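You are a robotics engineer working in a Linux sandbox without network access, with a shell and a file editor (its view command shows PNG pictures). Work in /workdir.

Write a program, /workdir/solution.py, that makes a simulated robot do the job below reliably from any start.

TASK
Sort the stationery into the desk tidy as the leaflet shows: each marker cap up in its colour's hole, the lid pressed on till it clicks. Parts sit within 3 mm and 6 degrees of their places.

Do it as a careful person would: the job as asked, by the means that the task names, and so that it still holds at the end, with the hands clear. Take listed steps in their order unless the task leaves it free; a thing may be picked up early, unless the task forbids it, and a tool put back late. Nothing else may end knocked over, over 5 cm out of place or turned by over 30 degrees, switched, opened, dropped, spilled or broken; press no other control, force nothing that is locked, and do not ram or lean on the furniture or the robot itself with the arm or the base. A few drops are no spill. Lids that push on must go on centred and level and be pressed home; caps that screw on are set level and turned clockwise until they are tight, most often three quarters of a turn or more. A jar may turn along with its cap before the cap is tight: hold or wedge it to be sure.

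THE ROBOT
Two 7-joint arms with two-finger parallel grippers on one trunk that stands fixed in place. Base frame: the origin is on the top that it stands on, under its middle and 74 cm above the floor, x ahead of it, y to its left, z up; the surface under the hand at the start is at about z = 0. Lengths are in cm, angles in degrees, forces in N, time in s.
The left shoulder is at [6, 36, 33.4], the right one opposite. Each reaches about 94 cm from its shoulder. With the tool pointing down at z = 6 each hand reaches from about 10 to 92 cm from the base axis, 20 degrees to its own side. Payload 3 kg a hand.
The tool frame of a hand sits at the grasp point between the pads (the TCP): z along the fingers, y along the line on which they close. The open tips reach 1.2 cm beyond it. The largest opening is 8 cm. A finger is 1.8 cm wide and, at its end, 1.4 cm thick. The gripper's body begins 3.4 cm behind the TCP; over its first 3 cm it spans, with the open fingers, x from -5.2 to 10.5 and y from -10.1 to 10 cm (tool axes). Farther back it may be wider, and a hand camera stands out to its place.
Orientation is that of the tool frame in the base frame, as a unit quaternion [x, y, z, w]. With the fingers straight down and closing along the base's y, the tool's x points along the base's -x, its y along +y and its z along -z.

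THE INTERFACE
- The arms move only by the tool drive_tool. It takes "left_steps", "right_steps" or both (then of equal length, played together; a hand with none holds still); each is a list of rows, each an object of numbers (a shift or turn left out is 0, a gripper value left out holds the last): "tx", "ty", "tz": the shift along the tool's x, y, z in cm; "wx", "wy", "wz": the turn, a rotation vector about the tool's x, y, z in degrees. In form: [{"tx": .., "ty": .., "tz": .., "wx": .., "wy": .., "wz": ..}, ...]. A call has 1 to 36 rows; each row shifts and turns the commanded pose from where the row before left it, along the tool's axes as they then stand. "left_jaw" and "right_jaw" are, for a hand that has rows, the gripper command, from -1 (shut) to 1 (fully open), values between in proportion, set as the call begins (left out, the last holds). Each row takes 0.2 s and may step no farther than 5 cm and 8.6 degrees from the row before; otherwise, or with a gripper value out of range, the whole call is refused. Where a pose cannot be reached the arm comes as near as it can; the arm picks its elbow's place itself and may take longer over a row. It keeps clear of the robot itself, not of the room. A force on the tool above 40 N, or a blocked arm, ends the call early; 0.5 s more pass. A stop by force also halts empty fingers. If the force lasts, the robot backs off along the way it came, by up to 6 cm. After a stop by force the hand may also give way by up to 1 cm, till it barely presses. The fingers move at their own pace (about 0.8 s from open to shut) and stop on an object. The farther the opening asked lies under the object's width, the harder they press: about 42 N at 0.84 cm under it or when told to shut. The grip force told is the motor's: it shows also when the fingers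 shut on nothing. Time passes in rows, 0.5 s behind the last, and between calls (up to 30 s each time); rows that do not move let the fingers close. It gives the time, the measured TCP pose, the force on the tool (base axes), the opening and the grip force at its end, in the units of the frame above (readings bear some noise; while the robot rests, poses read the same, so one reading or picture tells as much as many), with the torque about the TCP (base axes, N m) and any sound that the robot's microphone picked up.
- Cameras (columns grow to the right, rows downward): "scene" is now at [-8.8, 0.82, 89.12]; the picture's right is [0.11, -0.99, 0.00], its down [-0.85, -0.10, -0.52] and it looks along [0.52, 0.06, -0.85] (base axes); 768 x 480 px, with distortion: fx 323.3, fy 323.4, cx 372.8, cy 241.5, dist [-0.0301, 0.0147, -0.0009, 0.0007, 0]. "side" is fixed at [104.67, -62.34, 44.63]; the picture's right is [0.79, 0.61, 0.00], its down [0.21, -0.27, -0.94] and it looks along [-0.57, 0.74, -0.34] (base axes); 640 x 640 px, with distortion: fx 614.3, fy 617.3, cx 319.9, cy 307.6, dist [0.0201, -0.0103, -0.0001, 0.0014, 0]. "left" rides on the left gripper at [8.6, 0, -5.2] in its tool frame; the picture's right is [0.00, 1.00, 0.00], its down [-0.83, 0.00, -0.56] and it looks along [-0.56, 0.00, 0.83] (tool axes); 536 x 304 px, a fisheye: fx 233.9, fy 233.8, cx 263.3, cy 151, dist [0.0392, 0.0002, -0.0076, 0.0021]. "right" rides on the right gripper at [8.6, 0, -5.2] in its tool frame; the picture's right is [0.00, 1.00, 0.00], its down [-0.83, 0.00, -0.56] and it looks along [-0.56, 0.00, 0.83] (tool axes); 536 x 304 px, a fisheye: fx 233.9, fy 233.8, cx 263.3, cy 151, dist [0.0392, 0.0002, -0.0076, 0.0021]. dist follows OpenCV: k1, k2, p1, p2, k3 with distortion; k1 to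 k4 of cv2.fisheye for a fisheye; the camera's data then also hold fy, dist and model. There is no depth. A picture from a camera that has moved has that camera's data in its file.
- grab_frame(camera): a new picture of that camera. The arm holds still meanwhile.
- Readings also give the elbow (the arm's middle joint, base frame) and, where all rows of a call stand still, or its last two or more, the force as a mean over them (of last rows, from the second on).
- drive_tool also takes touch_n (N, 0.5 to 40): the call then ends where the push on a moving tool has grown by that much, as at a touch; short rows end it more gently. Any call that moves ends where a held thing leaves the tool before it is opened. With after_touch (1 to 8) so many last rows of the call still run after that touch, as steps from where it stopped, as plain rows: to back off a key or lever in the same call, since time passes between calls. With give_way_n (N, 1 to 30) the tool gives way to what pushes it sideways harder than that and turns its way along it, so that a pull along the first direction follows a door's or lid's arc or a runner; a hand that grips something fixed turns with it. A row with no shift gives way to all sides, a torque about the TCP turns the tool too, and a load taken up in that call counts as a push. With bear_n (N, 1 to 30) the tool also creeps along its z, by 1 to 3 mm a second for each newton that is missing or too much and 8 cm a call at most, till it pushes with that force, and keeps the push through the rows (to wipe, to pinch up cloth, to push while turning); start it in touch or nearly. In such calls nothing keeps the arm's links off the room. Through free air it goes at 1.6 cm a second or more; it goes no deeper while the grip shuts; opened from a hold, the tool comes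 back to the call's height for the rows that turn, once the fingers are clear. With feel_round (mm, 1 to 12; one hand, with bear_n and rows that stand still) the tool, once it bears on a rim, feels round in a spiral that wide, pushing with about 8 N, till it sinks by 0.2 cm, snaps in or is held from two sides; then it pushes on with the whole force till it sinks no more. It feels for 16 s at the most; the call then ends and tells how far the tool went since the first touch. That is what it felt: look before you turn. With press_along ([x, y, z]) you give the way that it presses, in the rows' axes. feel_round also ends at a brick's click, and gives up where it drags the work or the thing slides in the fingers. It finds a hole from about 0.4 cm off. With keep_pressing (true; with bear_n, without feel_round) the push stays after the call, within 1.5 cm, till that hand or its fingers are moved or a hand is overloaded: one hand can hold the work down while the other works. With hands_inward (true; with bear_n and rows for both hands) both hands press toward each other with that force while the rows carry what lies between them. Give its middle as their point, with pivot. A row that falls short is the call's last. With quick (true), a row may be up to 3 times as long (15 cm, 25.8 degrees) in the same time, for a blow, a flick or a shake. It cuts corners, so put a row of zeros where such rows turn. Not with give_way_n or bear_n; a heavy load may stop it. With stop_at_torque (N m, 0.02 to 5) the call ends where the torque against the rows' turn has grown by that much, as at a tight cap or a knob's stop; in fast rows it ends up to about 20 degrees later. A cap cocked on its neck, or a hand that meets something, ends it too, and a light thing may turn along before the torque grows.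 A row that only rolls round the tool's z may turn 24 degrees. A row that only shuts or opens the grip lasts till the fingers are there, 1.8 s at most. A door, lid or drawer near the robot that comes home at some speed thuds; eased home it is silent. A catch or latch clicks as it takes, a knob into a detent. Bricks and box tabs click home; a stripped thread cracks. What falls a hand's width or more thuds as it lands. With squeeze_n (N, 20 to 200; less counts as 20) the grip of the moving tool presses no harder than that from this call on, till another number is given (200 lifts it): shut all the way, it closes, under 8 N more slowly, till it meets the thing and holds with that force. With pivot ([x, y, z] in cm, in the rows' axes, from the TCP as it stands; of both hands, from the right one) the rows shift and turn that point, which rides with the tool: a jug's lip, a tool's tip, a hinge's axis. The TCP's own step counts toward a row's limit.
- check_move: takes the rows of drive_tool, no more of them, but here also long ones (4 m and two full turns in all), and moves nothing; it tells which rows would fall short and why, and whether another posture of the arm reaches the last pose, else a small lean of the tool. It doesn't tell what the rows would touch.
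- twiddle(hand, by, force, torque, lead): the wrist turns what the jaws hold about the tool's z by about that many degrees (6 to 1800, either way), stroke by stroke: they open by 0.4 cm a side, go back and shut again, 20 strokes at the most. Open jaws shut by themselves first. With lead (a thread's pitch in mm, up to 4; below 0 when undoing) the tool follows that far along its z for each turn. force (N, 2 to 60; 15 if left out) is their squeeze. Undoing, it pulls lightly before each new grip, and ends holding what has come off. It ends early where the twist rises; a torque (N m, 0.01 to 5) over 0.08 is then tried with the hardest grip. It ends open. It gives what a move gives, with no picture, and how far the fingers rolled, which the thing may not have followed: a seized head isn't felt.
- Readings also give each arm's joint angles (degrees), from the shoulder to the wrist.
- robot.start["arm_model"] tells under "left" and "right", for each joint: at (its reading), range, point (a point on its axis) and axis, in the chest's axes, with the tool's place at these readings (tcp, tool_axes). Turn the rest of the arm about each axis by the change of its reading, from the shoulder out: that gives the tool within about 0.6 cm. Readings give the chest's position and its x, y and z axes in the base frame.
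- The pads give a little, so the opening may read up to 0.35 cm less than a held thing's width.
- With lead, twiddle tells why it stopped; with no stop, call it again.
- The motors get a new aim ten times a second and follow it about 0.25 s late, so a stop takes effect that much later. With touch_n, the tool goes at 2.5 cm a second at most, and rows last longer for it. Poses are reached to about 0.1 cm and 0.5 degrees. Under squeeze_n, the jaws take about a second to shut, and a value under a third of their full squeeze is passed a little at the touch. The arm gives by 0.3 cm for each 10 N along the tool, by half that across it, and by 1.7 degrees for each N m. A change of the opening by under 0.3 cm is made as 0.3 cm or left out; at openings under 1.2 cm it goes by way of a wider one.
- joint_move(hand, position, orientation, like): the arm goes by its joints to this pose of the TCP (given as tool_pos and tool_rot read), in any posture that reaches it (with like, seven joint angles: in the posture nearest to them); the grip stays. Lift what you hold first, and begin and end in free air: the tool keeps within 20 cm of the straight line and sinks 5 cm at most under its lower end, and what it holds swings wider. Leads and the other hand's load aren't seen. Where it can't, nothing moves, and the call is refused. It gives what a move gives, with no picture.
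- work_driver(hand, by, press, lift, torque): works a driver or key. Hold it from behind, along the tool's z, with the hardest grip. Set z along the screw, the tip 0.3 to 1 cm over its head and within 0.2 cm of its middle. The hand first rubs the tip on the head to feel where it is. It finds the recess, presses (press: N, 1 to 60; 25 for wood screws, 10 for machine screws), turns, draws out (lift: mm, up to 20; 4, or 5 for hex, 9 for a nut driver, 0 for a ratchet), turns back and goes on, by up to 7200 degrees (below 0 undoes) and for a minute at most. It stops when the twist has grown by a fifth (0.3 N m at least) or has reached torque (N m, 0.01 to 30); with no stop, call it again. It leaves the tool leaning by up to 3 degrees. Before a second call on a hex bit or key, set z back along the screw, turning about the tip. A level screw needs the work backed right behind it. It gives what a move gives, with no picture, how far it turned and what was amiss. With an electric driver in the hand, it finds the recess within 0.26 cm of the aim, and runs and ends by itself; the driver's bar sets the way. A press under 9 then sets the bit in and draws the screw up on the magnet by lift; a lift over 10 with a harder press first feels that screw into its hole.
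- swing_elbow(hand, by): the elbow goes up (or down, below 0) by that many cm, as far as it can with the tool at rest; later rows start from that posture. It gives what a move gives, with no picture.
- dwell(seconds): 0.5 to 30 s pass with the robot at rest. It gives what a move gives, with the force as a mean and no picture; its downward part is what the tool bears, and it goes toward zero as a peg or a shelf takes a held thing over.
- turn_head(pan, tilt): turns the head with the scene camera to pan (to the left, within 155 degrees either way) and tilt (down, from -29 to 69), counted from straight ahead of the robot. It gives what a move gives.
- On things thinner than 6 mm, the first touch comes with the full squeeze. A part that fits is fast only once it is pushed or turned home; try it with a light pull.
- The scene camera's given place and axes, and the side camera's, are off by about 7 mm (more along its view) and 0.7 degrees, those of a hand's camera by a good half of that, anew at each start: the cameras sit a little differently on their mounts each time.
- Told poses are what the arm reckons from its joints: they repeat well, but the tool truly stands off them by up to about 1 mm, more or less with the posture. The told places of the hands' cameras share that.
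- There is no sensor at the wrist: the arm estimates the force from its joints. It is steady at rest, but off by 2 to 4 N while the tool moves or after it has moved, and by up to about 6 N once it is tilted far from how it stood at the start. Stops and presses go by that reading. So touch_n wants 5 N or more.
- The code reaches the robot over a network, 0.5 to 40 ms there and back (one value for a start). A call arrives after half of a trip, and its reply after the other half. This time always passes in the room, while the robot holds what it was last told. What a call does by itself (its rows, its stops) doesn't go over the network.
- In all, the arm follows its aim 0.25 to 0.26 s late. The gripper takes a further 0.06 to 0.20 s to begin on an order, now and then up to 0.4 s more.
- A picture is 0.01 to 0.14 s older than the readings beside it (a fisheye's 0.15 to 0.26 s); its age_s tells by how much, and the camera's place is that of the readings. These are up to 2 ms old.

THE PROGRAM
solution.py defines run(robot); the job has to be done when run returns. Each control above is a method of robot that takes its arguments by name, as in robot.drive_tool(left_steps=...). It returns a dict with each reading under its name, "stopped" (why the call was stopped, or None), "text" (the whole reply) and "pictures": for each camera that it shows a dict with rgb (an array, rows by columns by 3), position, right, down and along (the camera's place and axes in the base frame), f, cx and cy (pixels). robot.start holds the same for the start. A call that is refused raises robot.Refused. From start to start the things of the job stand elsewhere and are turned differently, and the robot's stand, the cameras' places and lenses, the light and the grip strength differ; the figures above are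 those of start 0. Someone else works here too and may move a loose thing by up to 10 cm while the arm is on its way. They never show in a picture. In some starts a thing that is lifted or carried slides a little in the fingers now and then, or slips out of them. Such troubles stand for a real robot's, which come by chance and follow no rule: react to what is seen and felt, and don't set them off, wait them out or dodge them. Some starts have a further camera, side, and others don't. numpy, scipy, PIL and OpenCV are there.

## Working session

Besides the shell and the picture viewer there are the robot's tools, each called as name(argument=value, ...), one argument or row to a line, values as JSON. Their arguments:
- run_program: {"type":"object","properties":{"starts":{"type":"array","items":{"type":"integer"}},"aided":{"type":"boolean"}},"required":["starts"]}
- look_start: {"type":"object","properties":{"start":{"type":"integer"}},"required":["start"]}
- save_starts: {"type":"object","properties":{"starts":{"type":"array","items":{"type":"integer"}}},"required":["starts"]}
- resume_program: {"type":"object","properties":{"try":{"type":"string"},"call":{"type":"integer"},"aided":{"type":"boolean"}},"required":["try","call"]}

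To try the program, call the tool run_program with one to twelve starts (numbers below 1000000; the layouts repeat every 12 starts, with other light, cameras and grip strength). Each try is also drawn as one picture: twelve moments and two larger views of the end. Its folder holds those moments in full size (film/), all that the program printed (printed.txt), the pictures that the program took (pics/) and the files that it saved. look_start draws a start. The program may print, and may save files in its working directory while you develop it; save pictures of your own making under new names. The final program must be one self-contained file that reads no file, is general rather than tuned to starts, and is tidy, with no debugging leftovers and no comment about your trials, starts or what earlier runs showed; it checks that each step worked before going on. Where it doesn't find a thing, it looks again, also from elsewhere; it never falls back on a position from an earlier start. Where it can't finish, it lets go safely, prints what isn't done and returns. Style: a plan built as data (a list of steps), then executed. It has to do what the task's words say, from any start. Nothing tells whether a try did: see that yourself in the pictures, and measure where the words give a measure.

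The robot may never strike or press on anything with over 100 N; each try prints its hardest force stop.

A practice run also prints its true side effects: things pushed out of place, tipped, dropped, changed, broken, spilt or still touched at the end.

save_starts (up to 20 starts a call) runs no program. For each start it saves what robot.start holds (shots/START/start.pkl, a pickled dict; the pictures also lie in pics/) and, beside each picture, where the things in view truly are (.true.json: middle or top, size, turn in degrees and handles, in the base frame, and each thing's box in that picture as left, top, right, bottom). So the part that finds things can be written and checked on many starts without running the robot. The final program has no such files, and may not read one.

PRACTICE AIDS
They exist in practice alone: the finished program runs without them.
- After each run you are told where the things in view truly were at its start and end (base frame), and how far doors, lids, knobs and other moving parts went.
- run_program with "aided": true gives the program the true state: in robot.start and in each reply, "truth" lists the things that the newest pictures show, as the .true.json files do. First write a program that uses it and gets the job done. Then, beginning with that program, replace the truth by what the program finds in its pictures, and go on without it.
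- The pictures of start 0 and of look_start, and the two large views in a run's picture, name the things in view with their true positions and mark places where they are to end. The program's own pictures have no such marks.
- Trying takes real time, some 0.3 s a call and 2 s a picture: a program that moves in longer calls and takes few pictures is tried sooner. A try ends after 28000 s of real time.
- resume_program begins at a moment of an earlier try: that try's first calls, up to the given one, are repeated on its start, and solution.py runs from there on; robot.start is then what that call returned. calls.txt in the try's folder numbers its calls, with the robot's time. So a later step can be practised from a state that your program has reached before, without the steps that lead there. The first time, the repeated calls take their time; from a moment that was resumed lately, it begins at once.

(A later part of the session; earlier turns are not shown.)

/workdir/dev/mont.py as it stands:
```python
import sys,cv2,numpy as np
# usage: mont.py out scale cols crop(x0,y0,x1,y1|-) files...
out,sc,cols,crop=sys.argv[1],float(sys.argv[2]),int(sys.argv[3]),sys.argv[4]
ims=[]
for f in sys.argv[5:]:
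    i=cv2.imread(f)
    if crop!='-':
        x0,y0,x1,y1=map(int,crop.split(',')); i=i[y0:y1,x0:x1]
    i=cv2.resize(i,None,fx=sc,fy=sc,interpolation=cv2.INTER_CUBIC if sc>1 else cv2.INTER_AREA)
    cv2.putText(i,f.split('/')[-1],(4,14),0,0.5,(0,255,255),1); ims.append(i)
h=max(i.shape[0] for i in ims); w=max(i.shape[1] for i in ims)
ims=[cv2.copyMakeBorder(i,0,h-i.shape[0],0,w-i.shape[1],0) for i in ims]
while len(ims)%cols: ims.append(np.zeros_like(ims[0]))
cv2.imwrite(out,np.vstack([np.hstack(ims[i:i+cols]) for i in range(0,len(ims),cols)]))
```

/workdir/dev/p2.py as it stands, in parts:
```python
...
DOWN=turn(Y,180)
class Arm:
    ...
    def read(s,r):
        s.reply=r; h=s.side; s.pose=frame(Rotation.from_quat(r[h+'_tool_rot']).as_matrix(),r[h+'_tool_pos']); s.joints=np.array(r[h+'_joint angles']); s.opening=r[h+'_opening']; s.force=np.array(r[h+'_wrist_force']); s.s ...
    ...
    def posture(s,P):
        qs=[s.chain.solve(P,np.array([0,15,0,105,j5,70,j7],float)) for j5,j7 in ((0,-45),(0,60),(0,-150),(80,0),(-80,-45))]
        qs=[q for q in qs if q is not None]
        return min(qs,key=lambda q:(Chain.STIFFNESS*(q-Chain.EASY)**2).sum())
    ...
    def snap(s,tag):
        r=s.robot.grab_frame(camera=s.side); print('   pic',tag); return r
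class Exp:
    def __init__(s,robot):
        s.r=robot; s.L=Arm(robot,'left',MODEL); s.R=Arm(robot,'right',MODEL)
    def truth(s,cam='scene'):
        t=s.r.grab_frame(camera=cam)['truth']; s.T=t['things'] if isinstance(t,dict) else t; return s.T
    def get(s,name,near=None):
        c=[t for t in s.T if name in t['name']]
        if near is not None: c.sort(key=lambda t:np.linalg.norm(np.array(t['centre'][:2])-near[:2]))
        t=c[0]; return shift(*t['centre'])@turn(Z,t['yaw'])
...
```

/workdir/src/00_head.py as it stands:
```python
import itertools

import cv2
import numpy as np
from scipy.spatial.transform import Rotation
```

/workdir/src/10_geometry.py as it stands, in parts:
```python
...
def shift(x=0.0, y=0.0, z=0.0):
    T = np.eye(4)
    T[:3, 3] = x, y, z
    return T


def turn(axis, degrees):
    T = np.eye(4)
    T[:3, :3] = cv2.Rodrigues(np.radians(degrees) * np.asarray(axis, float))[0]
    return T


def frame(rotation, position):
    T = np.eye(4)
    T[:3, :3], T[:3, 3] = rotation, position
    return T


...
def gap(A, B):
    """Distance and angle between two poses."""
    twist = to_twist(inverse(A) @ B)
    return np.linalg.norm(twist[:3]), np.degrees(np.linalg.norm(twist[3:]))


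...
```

View /tmp/a.png

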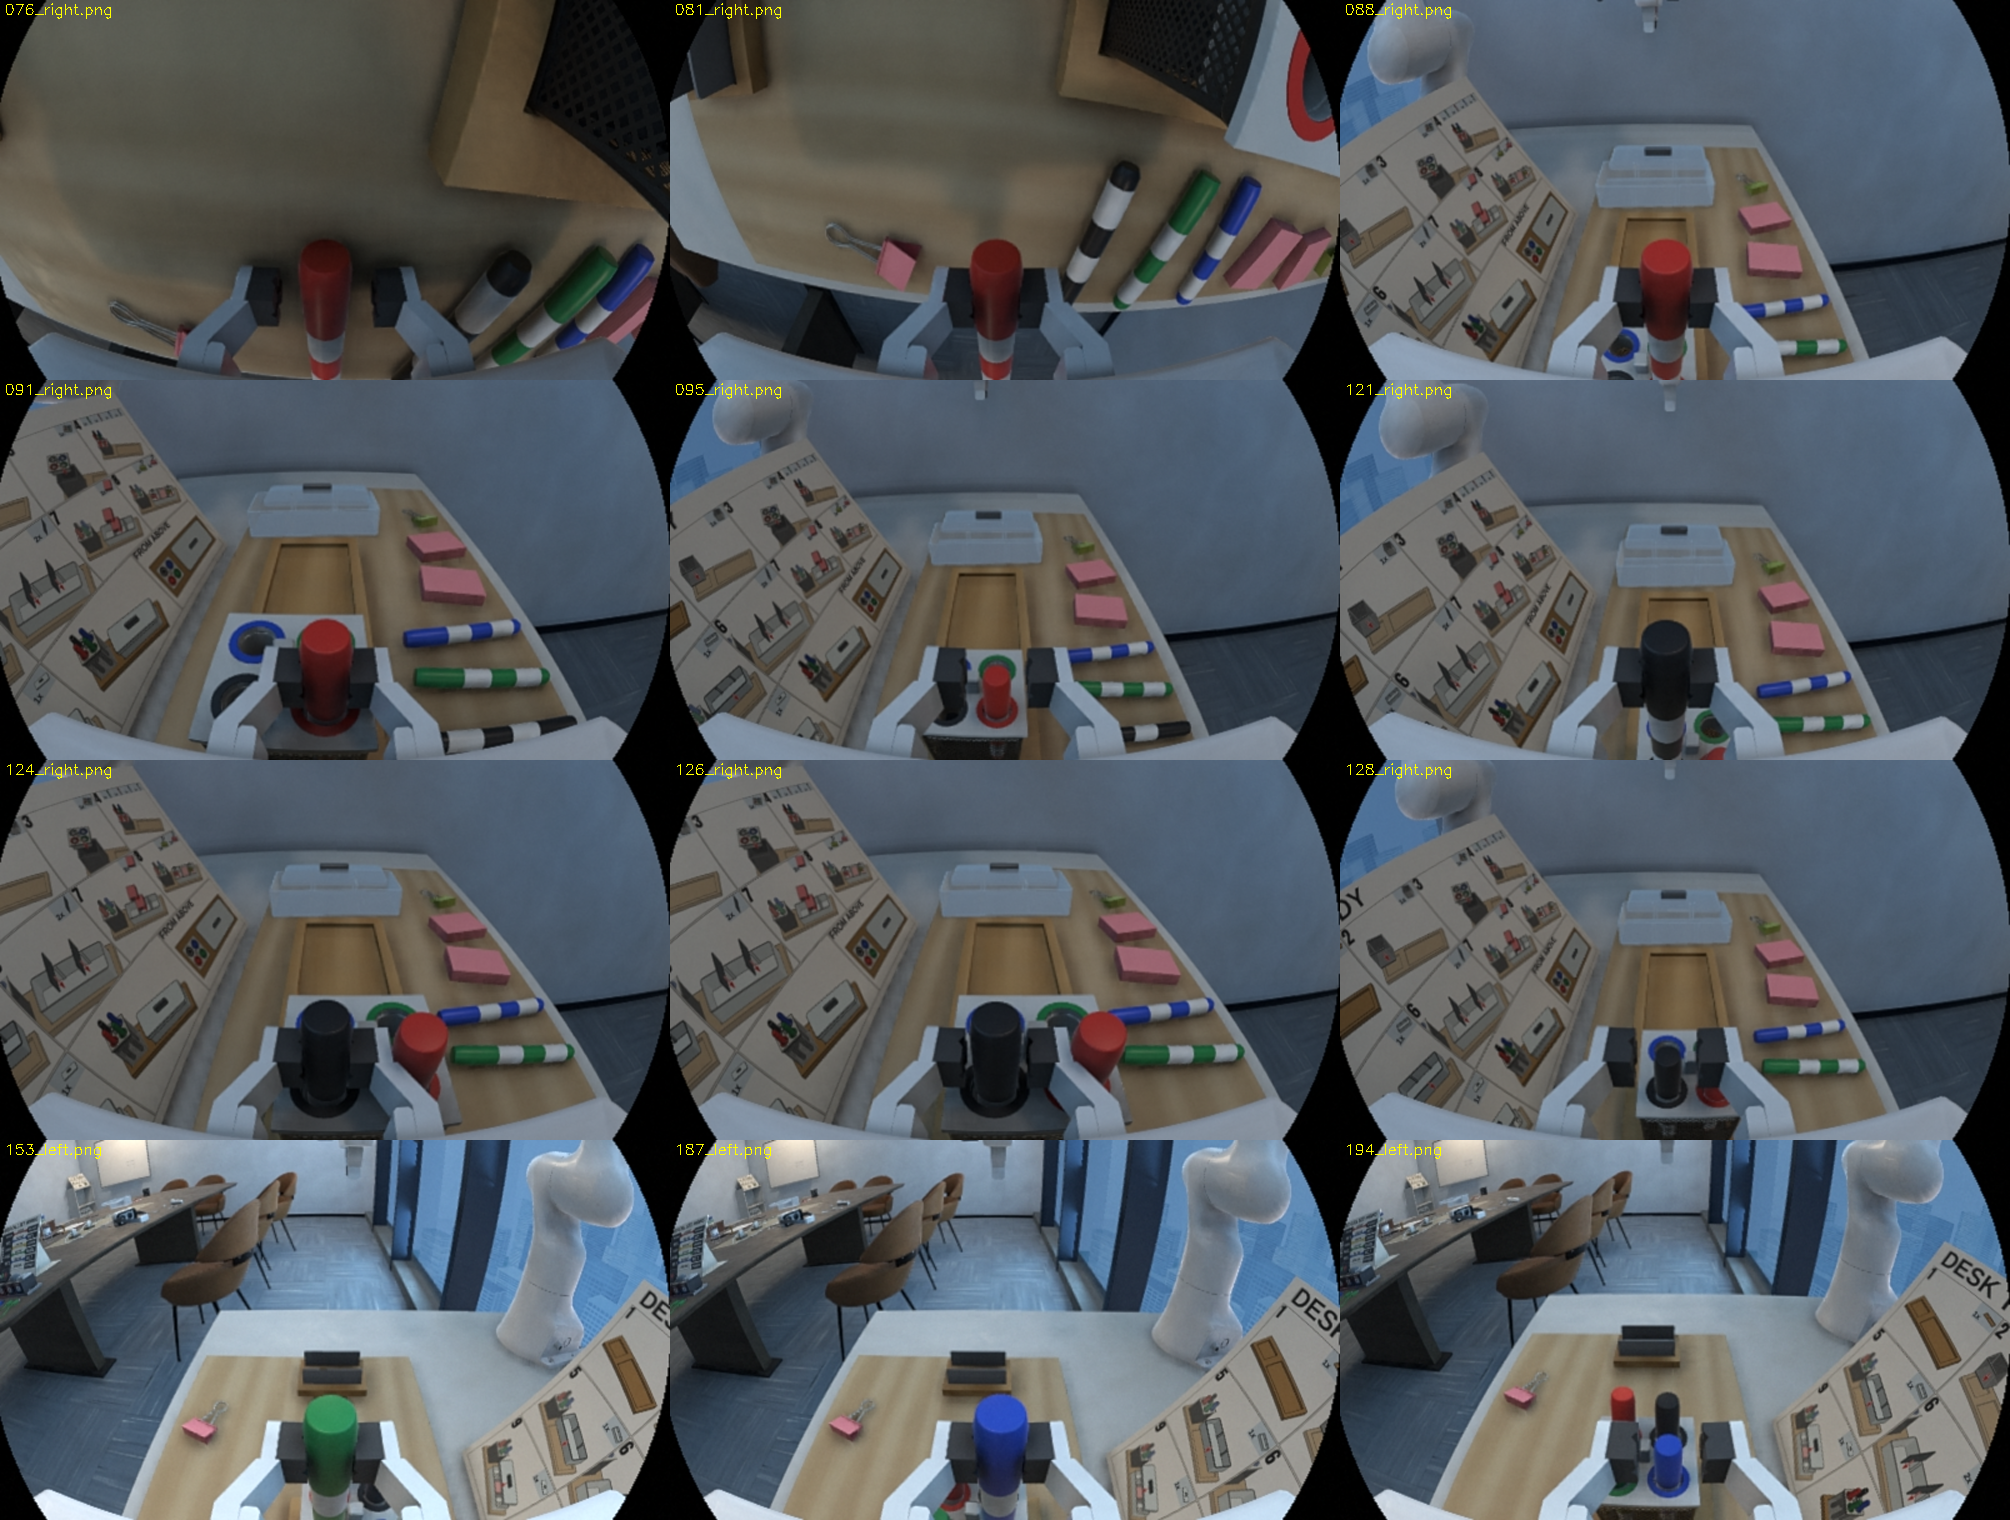

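```bash
cd /workdir; P=runs/007_start3/pics; python dev/mont.py /tmp/a.png 1.25 3 - $P/241_left.png $P/246_left.png $P/248_left.png $P/253_left.png $P/261_right.png $P/279_right.png $P/281_right.png $P/285_right.png $P/300_right.png $P/316_right.png $P/318_right.png $P/323_right.png;  P=runs/008_start3/pics; python dev/mont.py /tmp/b.png 1.25 3 - $P/340_left.png $P/345_left.png $P/358_left.png $P/364_left.png $P/392_left.png $P/404_right.png $P/414_right.png $P/428_right.png $P/435_right.png $P/454_left.png $P/467_left.png $P/479_left.png $P/497_left.png $P/514_left.png $P/524_left.png
```

```text
(no output)
```

View /tmp/a.png

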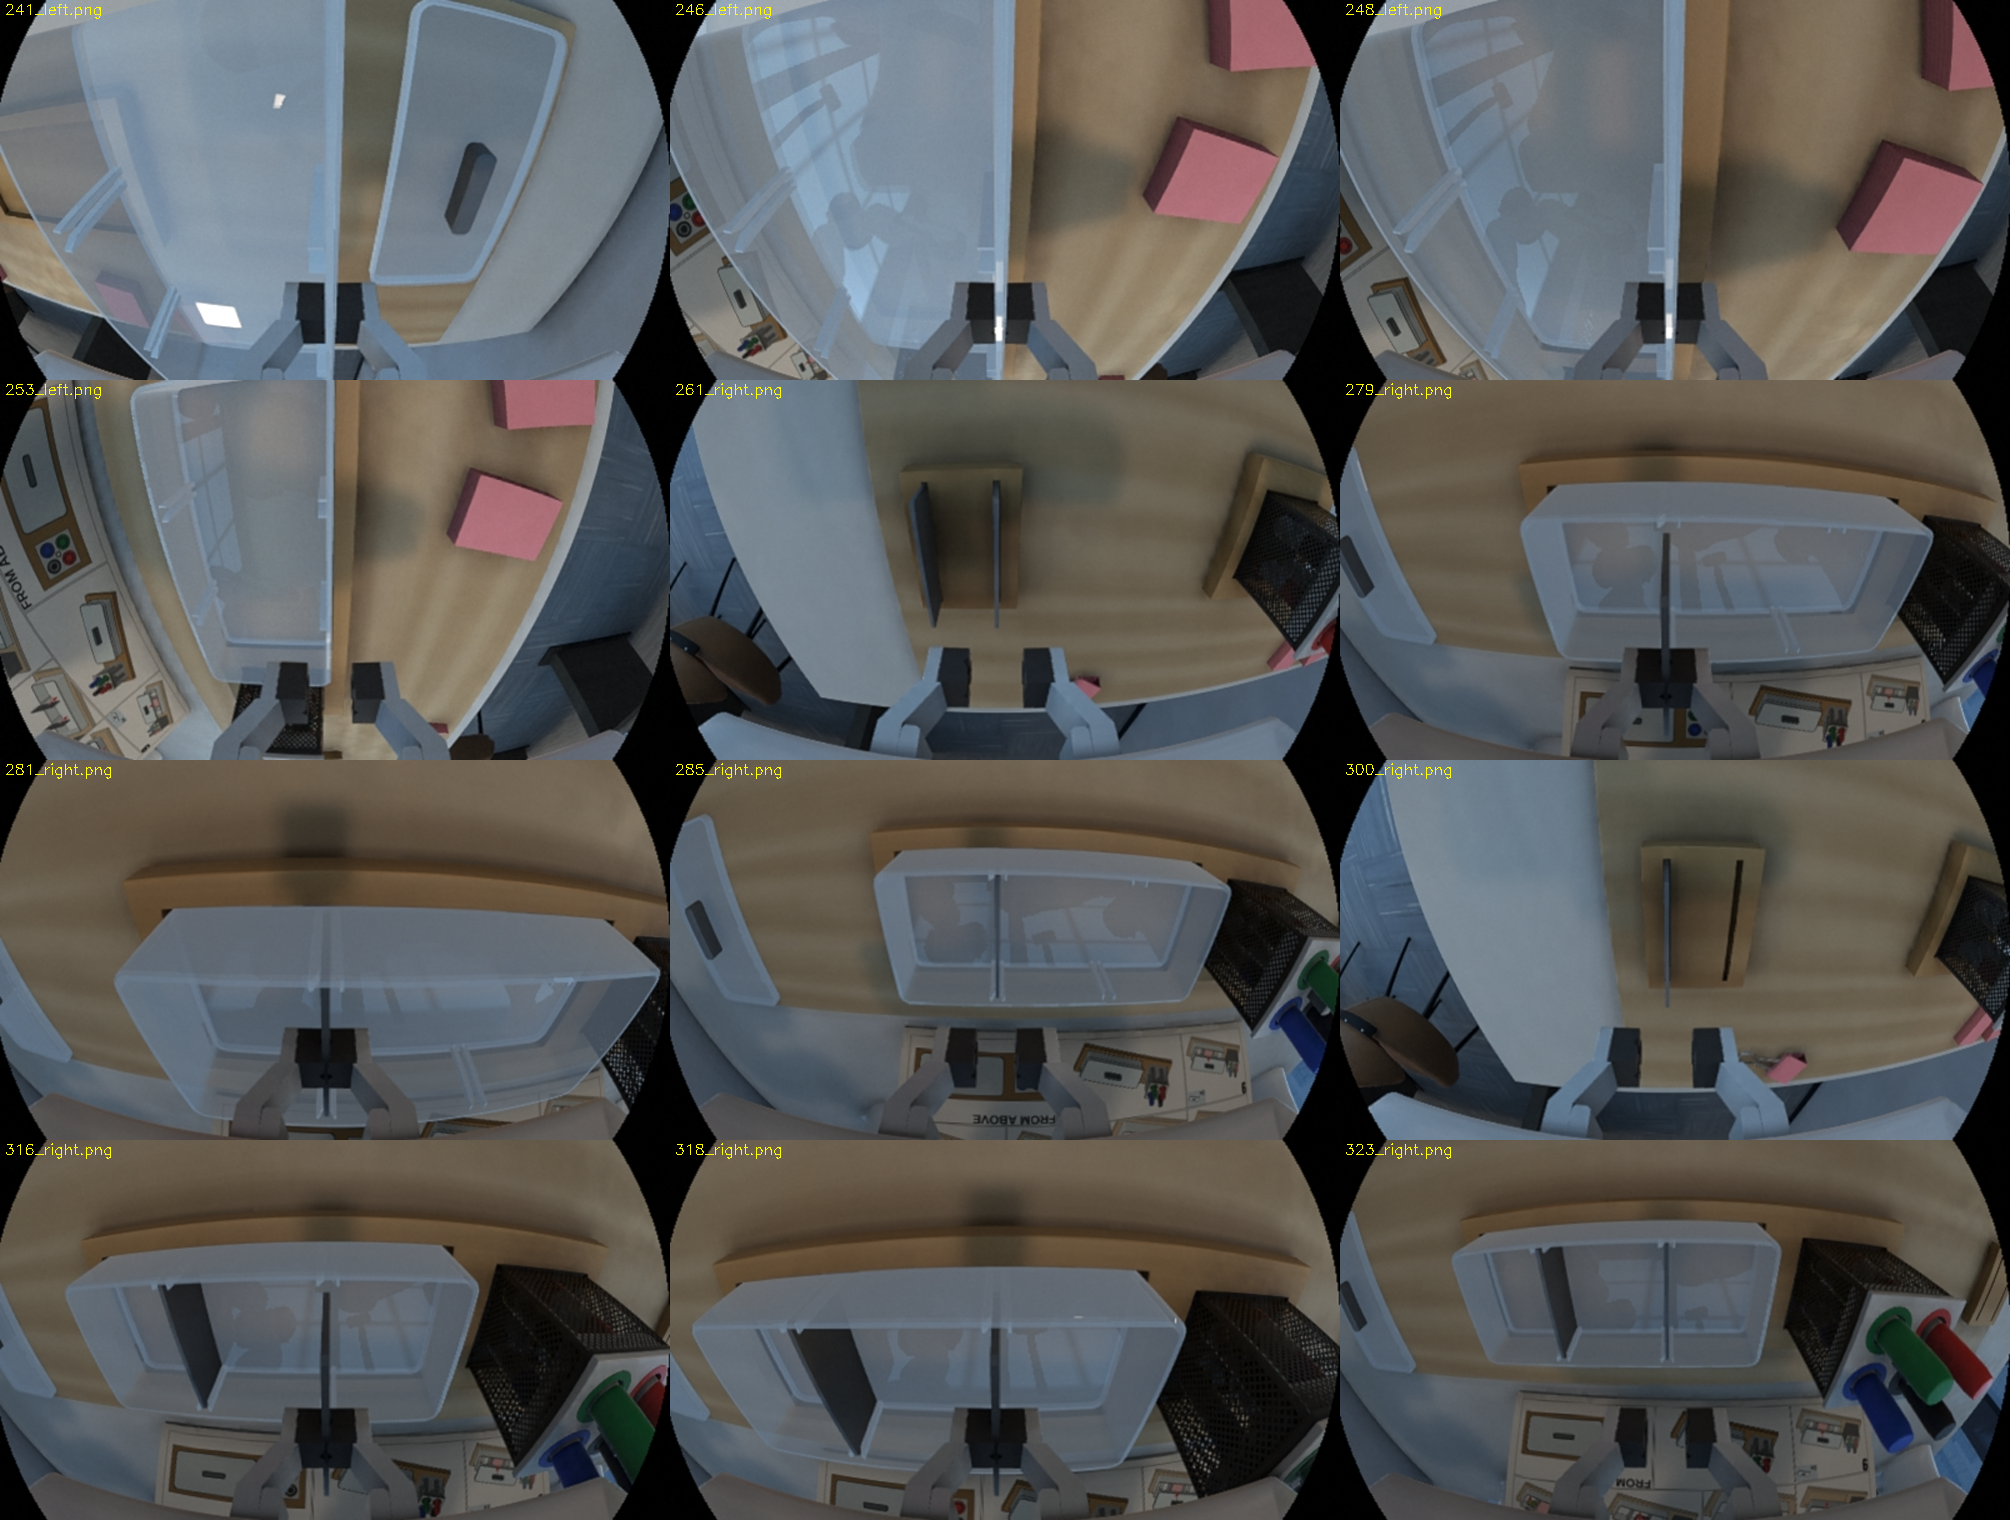

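View /tmp/b.png

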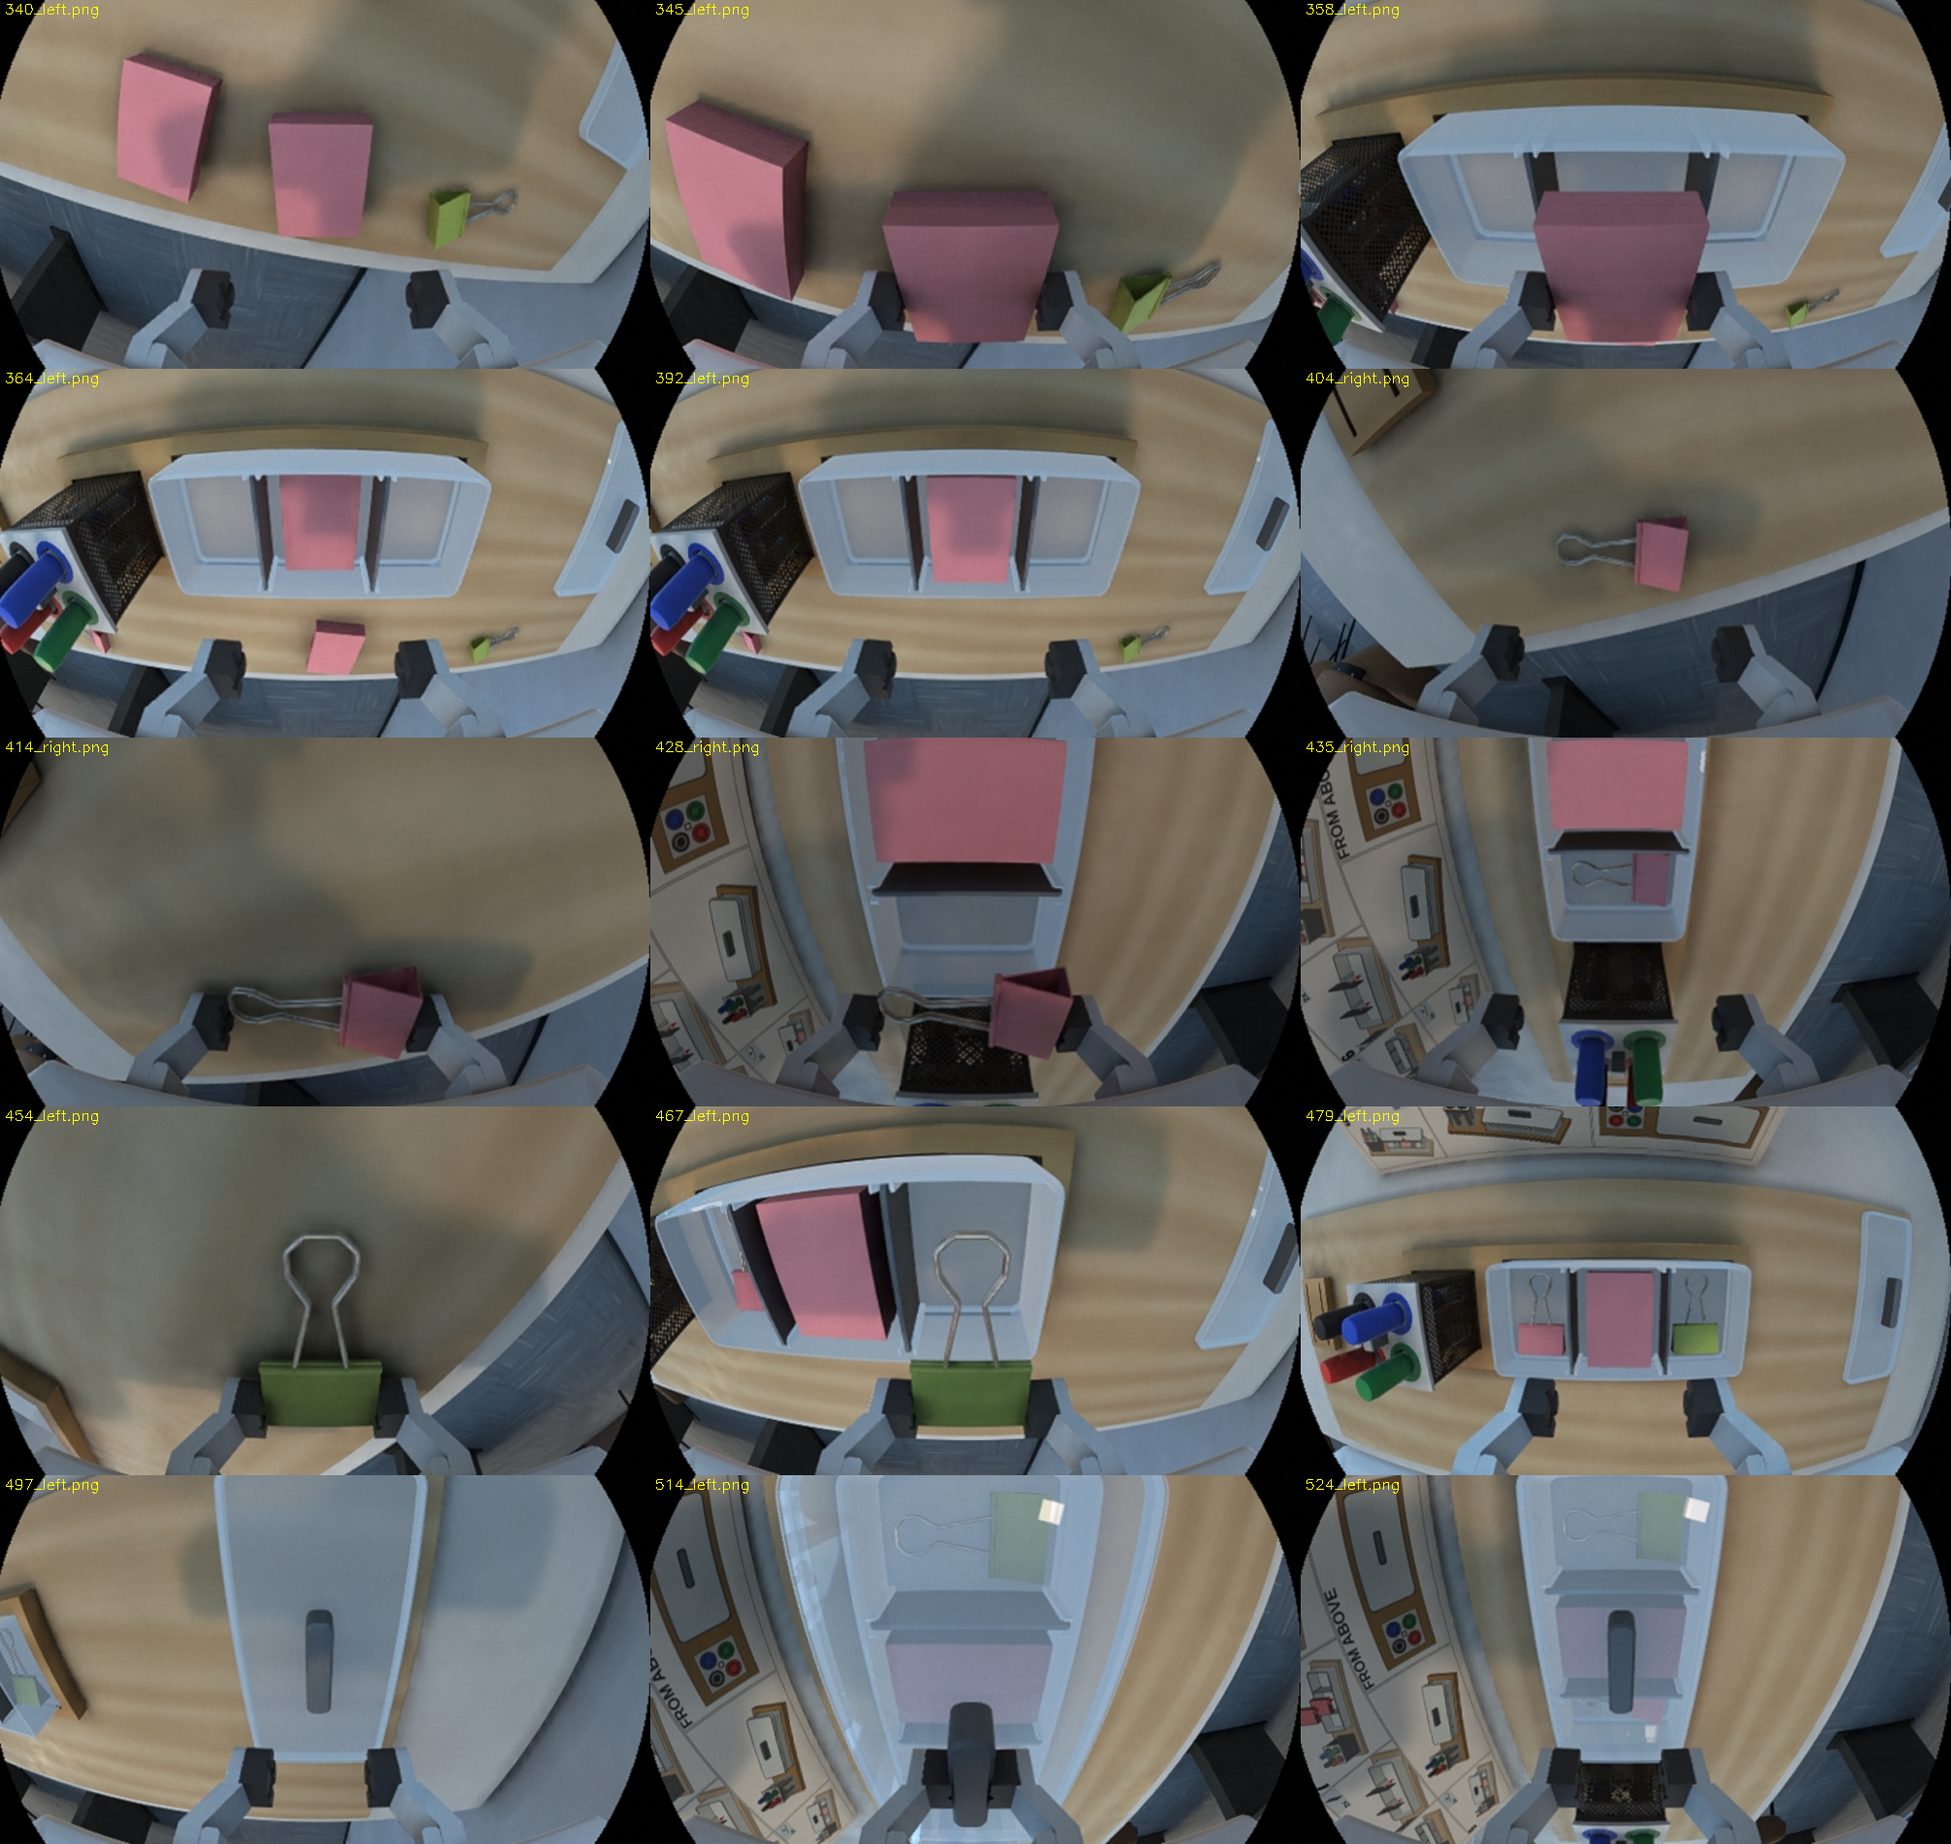

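```bash
cd /workdir; python - <<'E'
s=open('/workdir/dev/p2.py').read()
a=s.index("class Exp")
s=s[:a]+'''
MOUNT=frame(np.array([[0,1,0],[-.8268,0,-.5625],[-.5625,0,.8268]]).T,[8.63,0,-5.22])
def look(t,yaw,pitch,d):
    R=turn(Z,yaw)@DOWN@turn(Y,pitch); C=R@MOUNT
    return shift(*(np.array(t)-d*C[:3,2]-C[:3,3]))@R
def jm(a,B):
    qb=a.posture(B); t=a.reply['time']
    try: a.read(a.robot.joint_move(hand=a.side,position=B[:3,3].tolist(),orientation=Rotation.from_matrix(B[:3,:3]).as_quat().tolist(),like=qb.tolist()))
    except a.robot.Refused as e: print('refused',e); return
    print(a.side,qb,np.abs(a.joints-qb).max().round(1),np.round(gap(a.pose,B),2),round(a.reply['time']-t,1),a.stopped)
def run(robot):
    A={h:Arm(robot,h,robot.start['arm_model']) for h in ('left','right')}
    park=lambda a,sg:jm(a,shift(6,36*sg,42)@turn(Z,30*sg)@shift(32)@DOWN)
    park(A['left'],1)
    for h,sg,ys,c in (('right',-1,(-22,-6,9),0),('left',1,(48,34,20),26)):
        a=A[h]
        for y in ys:
            jm(a,look([50,y,0],0,34,32)); a.snap('')
        for yaw,pitch,d,x in ((0,0,27,52),(-sg*85,30,23,50),(-sg*170,10,25,48),(sg*70,10,25,52)):
            jm(a,look([x,c,1],yaw,pitch,d)); a.snap('')
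        park(a,sg)
    r=robot.grab_frame(camera='scene')
    pickle.dump((robot.start['truth'],r['truth']),open('truth.pkl','wb'))
'''
open('/workdir/dev/p4.py','w').write(s)
E
cat src/00_head.py src/10_geometry.py src/30_chain.py dev/p4.py > solution.py; python -c "import solution"
```

```text
(no output)
```

run_program(
  starts=[120,121,122,123,124,125,126,127,128,129,130,131],
  aided=true,
)

```text
start 120: the program ran to its end; ended at 45 s after 32 calls; force stops 0; side effects: none; picture: runs/009_start120/film.png
truly, at the start (base frame, cm): bamboo base middle [41.5, 11.8, 1.8], turned 90.0 degrees; mesh pot middle [32.1, -22.6, 5.4], turned 175.0 degrees; marker grid middle [49.5, -13.7, 3.1], turned 170.0 degrees; red flipchart marker middle [57.8, -6.9, 1.7], turned 96.0 degrees; black flipchart marker middle [57.7, -0.7, 1.7], turned -94.0 degrees; green flipchart marker middle [57.6, 5.1, 1.7], turned 83.0 degrees; blue flipchart marker middle [57.6, 10.8, 1.7], turned 94.0 degrees; frosted case middle [41.0, 36.8, 3.2], turned -178.0 degrees; divider middle [43.0, -26.7, 3.4], turned 90.0 degrees; memo block middle [58.5, 18.8, 1.8], turned 81.0 degrees; divider middle [43.0, -22.7, 3.4], turned 90.0 degrees; memo block middle [59.5, 28.3, 1.8], turned 104.0 degrees; big pink clip middle [60.0, -16.2, 1.4], turned 160.0 degrees; big green clip middle [59.5, 39.8, 1.4], turned 25.0 degrees; frosted lid middle [41.0, 50.0, 2.3], turned 180.0 degrees; slotted block middle [43.0, -24.7, 1.7], turned 90.0 degrees
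truly, at the end (base frame, cm): bamboo base middle [41.5, 11.8, 1.8], turned 90.0 degrees; mesh pot middle [32.1, -22.6, 5.4], turned 175.0 degrees; marker grid middle [49.5, -13.7, 3.1], turned 170.0 degrees; red flipchart marker middle [57.8, -6.9, 1.7], turned 96.0 degrees; black flipchart marker middle [57.7, -0.7, 1.7], turned -94.0 degrees; green flipchart marker middle [57.6, 5.1, 1.7], turned 83.0 degrees; blue flipchart marker middle [57.6, 10.8, 1.7], turned 94.0 degrees; frosted case middle [41.0, 36.8, 3.2], turned -178.0 degrees; divider middle [43.0, -26.7, 3.4], turned 90.0 degrees; memo block middle [58.5, 18.8, 1.8], turned 81.0 degrees; divider middle [43.0, -22.7, 3.4], turned 90.0 degrees; memo block middle [59.5, 28.3, 1.8], turned 104.0 degrees; big pink clip middle [60.0, -16.2, 1.4], turned 160.0 degrees; big green clip middle [59.5, 39.8, 1.4], turned 25.0 degrees; frosted lid middle [41.0, 50.0, 2.3], turned 180.0 degrees
left [-21.53 -44.42  -6.4  144.9   -4.55  79.37   4.72] 0.2 [0.05 0.3 ] 2.2 None
right [  9.68  18.84   3.9  107.07   6.39  87.33  11.55] 0.8 [0.04 0.31] 3.7 None
   pic 
right [19.96 28.25  8.06 93.32 11.49 89.22 24.81] 0.9 [0.1  0.26] 1.1 None
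   pic 
right [30.21 45.12 10.25 66.36 13.57 95.95 37.4 ] 0.2 [0.05 0.12] 1.7 None
   pic 
right [ 31.11  10.36  11.25 130.05  -3.14  39.83  44.6 ] 3.0 [0.03 0.2 ] 2.5 None
   pic 
right [ 40.9   33.83   7.21  96.08 -22.26  76.39 -26.89] 2.2 [0.06 0.25] 2.5 None
   pic 
right [  28.77   14.77   10.62  127.13  -18.87   33.15 -115.71] 2.8 [0.05 0.17] 2.8 None
   pic 
right [ 35.34  18.63   3.65 120.08  13.32  38.83  98.56] 2.2 [0.08 0.17] 5.8 None
   pic 
right [-21.54 -44.41  -6.4  144.9   -4.55  79.37   4.72] 0.4 [0.09 0.25] 3.0 None
left [ -7.54  18.15  -4.21 108.07  -5.34  87.22 -10.08] 0.3 [0.06 0.18] 23.4 None
   pic 
left [  1.62  16.27   0.34 110.68   1.01  87.03   1.61] 1.6 [0.05 0.03] 1.8 None
   pic 
left [ 11.01  19.64   4.47 105.95   7.19  87.44  13.21] 0.4 [0.07 0.36] 1.0 None
   pic 
left [  9.97  -8.63   4.45 154.29   1.18  34.33  13.39] 0.4 [0.05 0.26] 2.9 None
   pic 
left [ 19.3   10.94   5.28 133.31 -32.69  56.47 -37.04] 3.6 [0.02 0.23] 1.9 None
   pic 
left [   9.05   -1.84    2.89  151.56  -10.04   21.29 -148.99] 6.3 [0.02 0.26] 3.4 None
   pic 
left [  9.6    2.56   3.93 142.08  16.13  37.61  70.52] 4.8 [0.06 0.36] 5.9 None
   pic 
left [-21.53 -44.42  -6.4  144.9   -4.55  79.37   4.72] 0.3 [0.06 0.25] 2.3 None

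start 121: the program ran to its end; ended at 46 s after 32 calls; force stops 0; side effects: none; picture: runs/009_start121/film.png
truly, at the start (base frame, cm): bamboo base middle [46.5, 11.8, 1.8], turned 90.0 degrees; mesh pot middle [41.5, -11.7, 5.4], turned 86.0 degrees; marker grid middle [54.5, -13.7, 3.1], turned 170.0 degrees; red flipchart marker middle [62.8, -6.9, 1.7], turned 96.0 degrees; black flipchart marker middle [62.7, -0.6, 1.7], turned -94.0 degrees; green flipchart marker middle [62.6, 5.1, 1.7], turned 83.0 degrees; blue flipchart marker middle [62.6, 10.9, 1.7], turned 94.0 degrees; frosted case middle [46.0, 36.8, 3.2], turned -178.0 degrees; divider middle [48.0, -26.7, 3.4], turned 90.0 degrees; memo block middle [63.5, 18.8, 1.8], turned 81.0 degrees; divider middle [48.0, -22.7, 3.4], turned 90.0 degrees; memo block middle [63.6, 29.3, 1.8], turned 145.0 degrees; big pink clip middle [65.0, -16.2, 1.4], turned 160.0 degrees; big green clip middle [64.5, 39.9, 1.4], turned 25.0 degrees; frosted lid middle [46.0, 50.0, 2.3], turned -180.0 degrees; slotted block middle [48.0, -24.7, 1.7], turned 90.0 degrees
truly, at the end (base frame, cm): bamboo base middle [46.5, 11.8, 1.8], turned 90.0 degrees; mesh pot middle [41.5, -11.7, 5.4], turned 86.0 degrees; marker grid middle [54.5, -13.7, 3.1], turned 170.0 degrees; red flipchart marker middle [62.8, -6.9, 1.7], turned 96.0 degrees; black flipchart marker middle [62.7, -0.6, 1.7], turned -94.0 degrees; green flipchart marker middle [62.6, 5.1, 1.7], turned 83.0 degrees; blue flipchart marker middle [62.6, 10.9, 1.7], turned 94.0 degrees; frosted case middle [46.0, 36.8, 3.2], turned -178.0 degrees; divider middle [48.0, -26.7, 3.4], turned 90.0 degrees; memo block middle [63.5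, 18.8, 1.8], turned 81.0 degrees; divider middle [48.0, -22.7, 3.4], turned 90.0 degrees; memo block middle [63.6, 29.3, 1.8], turned 145.0 degrees; big pink clip middle [65.0, -16.2, 1.4], turned 160.0 degrees; big green clip middle [64.5, 39.9, 1.4], turned 25.0 degrees; frosted lid middle [46.0, 50.0, 2.3], turned -180.0 degrees
left [-21.55 -44.41  -6.4  144.89  -4.55  79.38   4.72] 0.3 [0.03 0.36] 2.2 None
right [  9.68  18.83   3.9  107.09   6.39  87.34  11.55] 0.3 [0.05 0.22] 3.8 None
   pic 
right [19.96 28.24  8.06 93.33 11.48 89.23 24.81] 1.8 [0.08 0.21] 1.3 None
   pic 
right [30.2  45.11 10.25 66.38 13.57 95.95 37.41] 0.6 [0.06 0.17] 1.5 None
   pic 
right [ 31.11  10.36  11.26 130.06  -3.14  39.83  44.6 ] 1.0 [0.07 0.26] 2.5 None
   pic 
right [ 40.89  33.83   7.21  96.08 -22.27  76.4  -26.89] 2.3 [0.05 0.22] 2.5 None
   pic 
right [  28.77   14.79   10.61  127.11  -18.87   33.16 -115.72] 2.5 [0.05 0.16] 2.8 None
   pic 
right [ 35.35  18.64   3.65 120.07  13.32  38.84  98.57] 0.9 [0.04 0.15] 5.8 None
   pic 
right [-21.55 -44.41  -6.4  144.9   -4.56  79.37   4.72] 0.2 [0.06 0.02] 3.0 None
left [ -7.55  18.16  -4.21 108.06  -5.34  87.23 -10.08] 0.4 [0.14 0.08] 24.2 None
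   pic 
left [  1.61  16.27   0.34 110.68   1.    87.04   1.61] 1.1 [0.12 0.08] 1.7 None
   pic 
left [ 11.    19.63   4.47 105.95   7.19  87.45  13.2 ] 0.3 [0.02 0.27] 1.1 None
   pic 
left [  9.96  -8.62   4.45 154.28   1.18  34.33  13.38] 0.5 [0.03 0.26] 2.8 None
   pic 
left [ 19.31  10.96   5.28 133.29 -32.69  56.48 -37.04] 3.6 [0.04 0.25] 1.9 None
   pic 
left [   9.06   -1.83    2.9   151.55  -10.05   21.29 -148.94] 6.1 [0.03 0.28] 3.5 None
   pic 
left [  9.6    2.55   3.93 142.1   16.13  37.62  70.53] 4.8 [0.04 0.3 ] 5.8 None
   pic 
left [-21.55 -44.41  -6.4  144.89  -4.55  79.38   4.72] 0.2 [0.05 0.31] 2.5 None

start 122: the program ran to its end; ended at 46 s after 32 calls; force stops 0; side effects: none; picture: runs/009_start122/film.png
truly, at the start (base frame, cm): bamboo base middle [46.5, 16.8, 1.8], turned 90.0 degrees; mesh pot middle [42.5, -8.2, 5.4], turned 98.0 degrees; marker grid middle [54.5, -8.7, 3.1], turned 170.0 degrees; red flipchart marker middle [62.8, -1.9, 1.7], turned 96.0 degrees; black flipchart marker middle [62.7, 4.3, 1.7], turned -94.0 degrees; green flipchart marker middle [62.6, 10.1, 1.7], turned 83.0 degrees; blue flipchart marker middle [62.6, 15.8, 1.7], turned 94.0 degrees; frosted case middle [46.0, 41.8, 3.2], turned -178.0 degrees; divider middle [48.0, -21.7, 3.4], turned 90.0 degrees; memo block middle [60.8, 21.7, 1.8], turned 96.0 degrees; divider middle [48.0, -17.7, 3.4], turned 90.0 degrees; memo block middle [67.3, 34.1, 1.8], turned -134.0 degrees; big pink clip middle [65.0, -11.2, 1.4], turned 160.0 degrees; big green clip middle [64.5, 44.8, 1.4], turned 25.0 degrees; frosted lid middle [46.0, 55.0, 2.3], turned 180.0 degrees; stationery board middle [52.5, 17.8, 0.5], turned 90.0 degrees
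truly, at the end (base frame, cm): bamboo base middle [46.5, 16.8, 1.8], turned 90.0 degrees; mesh pot middle [42.5, -8.2, 5.4], turned 98.0 degrees; marker grid middle [54.5, -8.7, 3.1], turned 170.0 degrees; red flipchart marker middle [62.8, -1.9, 1.7], turned 96.0 degrees; black flipchart marker middle [62.7, 4.3, 1.7], turned -94.0 degrees; green flipchart marker middle [62.6, 10.1, 1.7], turned 83.0 degrees; blue flipchart marker middle [62.6, 15.8, 1.7], turned 94.0 degrees; frosted case middle [46.0, 41.8, 3.2], turned -178.0 degrees; divider middle [48.0, -21.7, 3.4], turned 90.0 degrees; memo block middle [60.8, 21.7, 1.8], turned 96.0 degrees; divider middle [48.0, -17.7, 3.4], turned 90.0 degrees; memo block middle [67.3, 34.1, 1.8], turned -134.0 degrees; big pink clip middle [65.0, -11.2, 1.4], turned 160.0 degrees; big green clip middle [64.5, 44.8, 1.4], turned 25.0 degrees; frosted lid middle [46.0, 55.0, 2.3], turned 180.0 degrees
left [-21.54 -44.4   -6.4  144.9   -4.55  79.36   4.72] 5.9 [2.61 3.12] 2.7 stopped (left hand): the arm was blocked (upper arm on something outside); the commanded pose is now the measured one
right [  9.69  18.83   3.9  107.09   6.39  87.34  11.56] 1.9 [0.09 0.21] 4.1 None
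   pic 
right [19.97 28.23  8.06 93.33 11.48 89.22 24.82] 0.6 [0.02 0.13] 1.3 None
   pic 
right [30.21 45.1  10.25 66.39 13.57 95.94 37.42] 2.0 [0.07 0.13] 1.6 None
   pic 
right [ 31.12  10.36  11.26 130.06  -3.14  39.83  44.62] 0.8 [0.03 0.23] 2.5 None
   pic 
right [ 40.9   33.81   7.21  96.09 -22.27  76.39 -26.89] 0.8 [0.06 0.15] 2.4 None
   pic 
right [  28.78   14.78   10.62  127.13  -18.88   33.15 -115.71] 3.1 [0.03 0.36] 2.9 None
   pic 
right [ 35.37  18.63   3.63 120.08  13.32  38.84  98.57] 0.5 [0.04 0.24] 5.8 None
   pic 
right [-21.54 -44.42  -6.4  144.9   -4.55  79.37   4.73] 0.2 [0.08 0.29] 2.9 None
left [ -7.55  18.16  -4.21 108.07  -5.34  87.21 -10.08] 0.8 [0.06 0.24] 23.2 None
   pic 
left [  1.61  16.27   0.34 110.68   1.    87.03   1.61] 0.8 [0.1  0.12] 1.7 None
   pic 
left [ 11.    19.64   4.47 105.95   7.19  87.44  13.21] 2.5 [0.13 0.26] 1.8 None
   pic 
left [  9.96  -8.61   4.45 154.28   1.18  34.31  13.38] 1.8 [0.06 0.28] 2.8 None
   pic 
left [ 19.3   10.96   5.27 133.29 -32.69  56.47 -37.04] 0.9 [0.05 0.21] 1.9 None
   pic 
left [   9.05   -1.82    2.9   151.55  -10.05   21.28 -148.97] 3.5 [0.07 0.15] 3.4 None
   pic 
left [  9.59   2.57   3.93 142.08  16.13  37.6   70.52] 2.5 [0.04 0.18] 5.9 None
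   pic 
left [-21.54 -44.4   -6.4  144.9   -4.55  79.36   4.72] 6.7 [3.34 2.76] 3.1 stopped (left hand): the arm was blocked (upper arm on something outside); the commanded pose is now the measured one

start 123: the program ran to its end; ended at 46 s after 32 calls; force stops 0; side effects: none; picture: runs/009_start123/film.png
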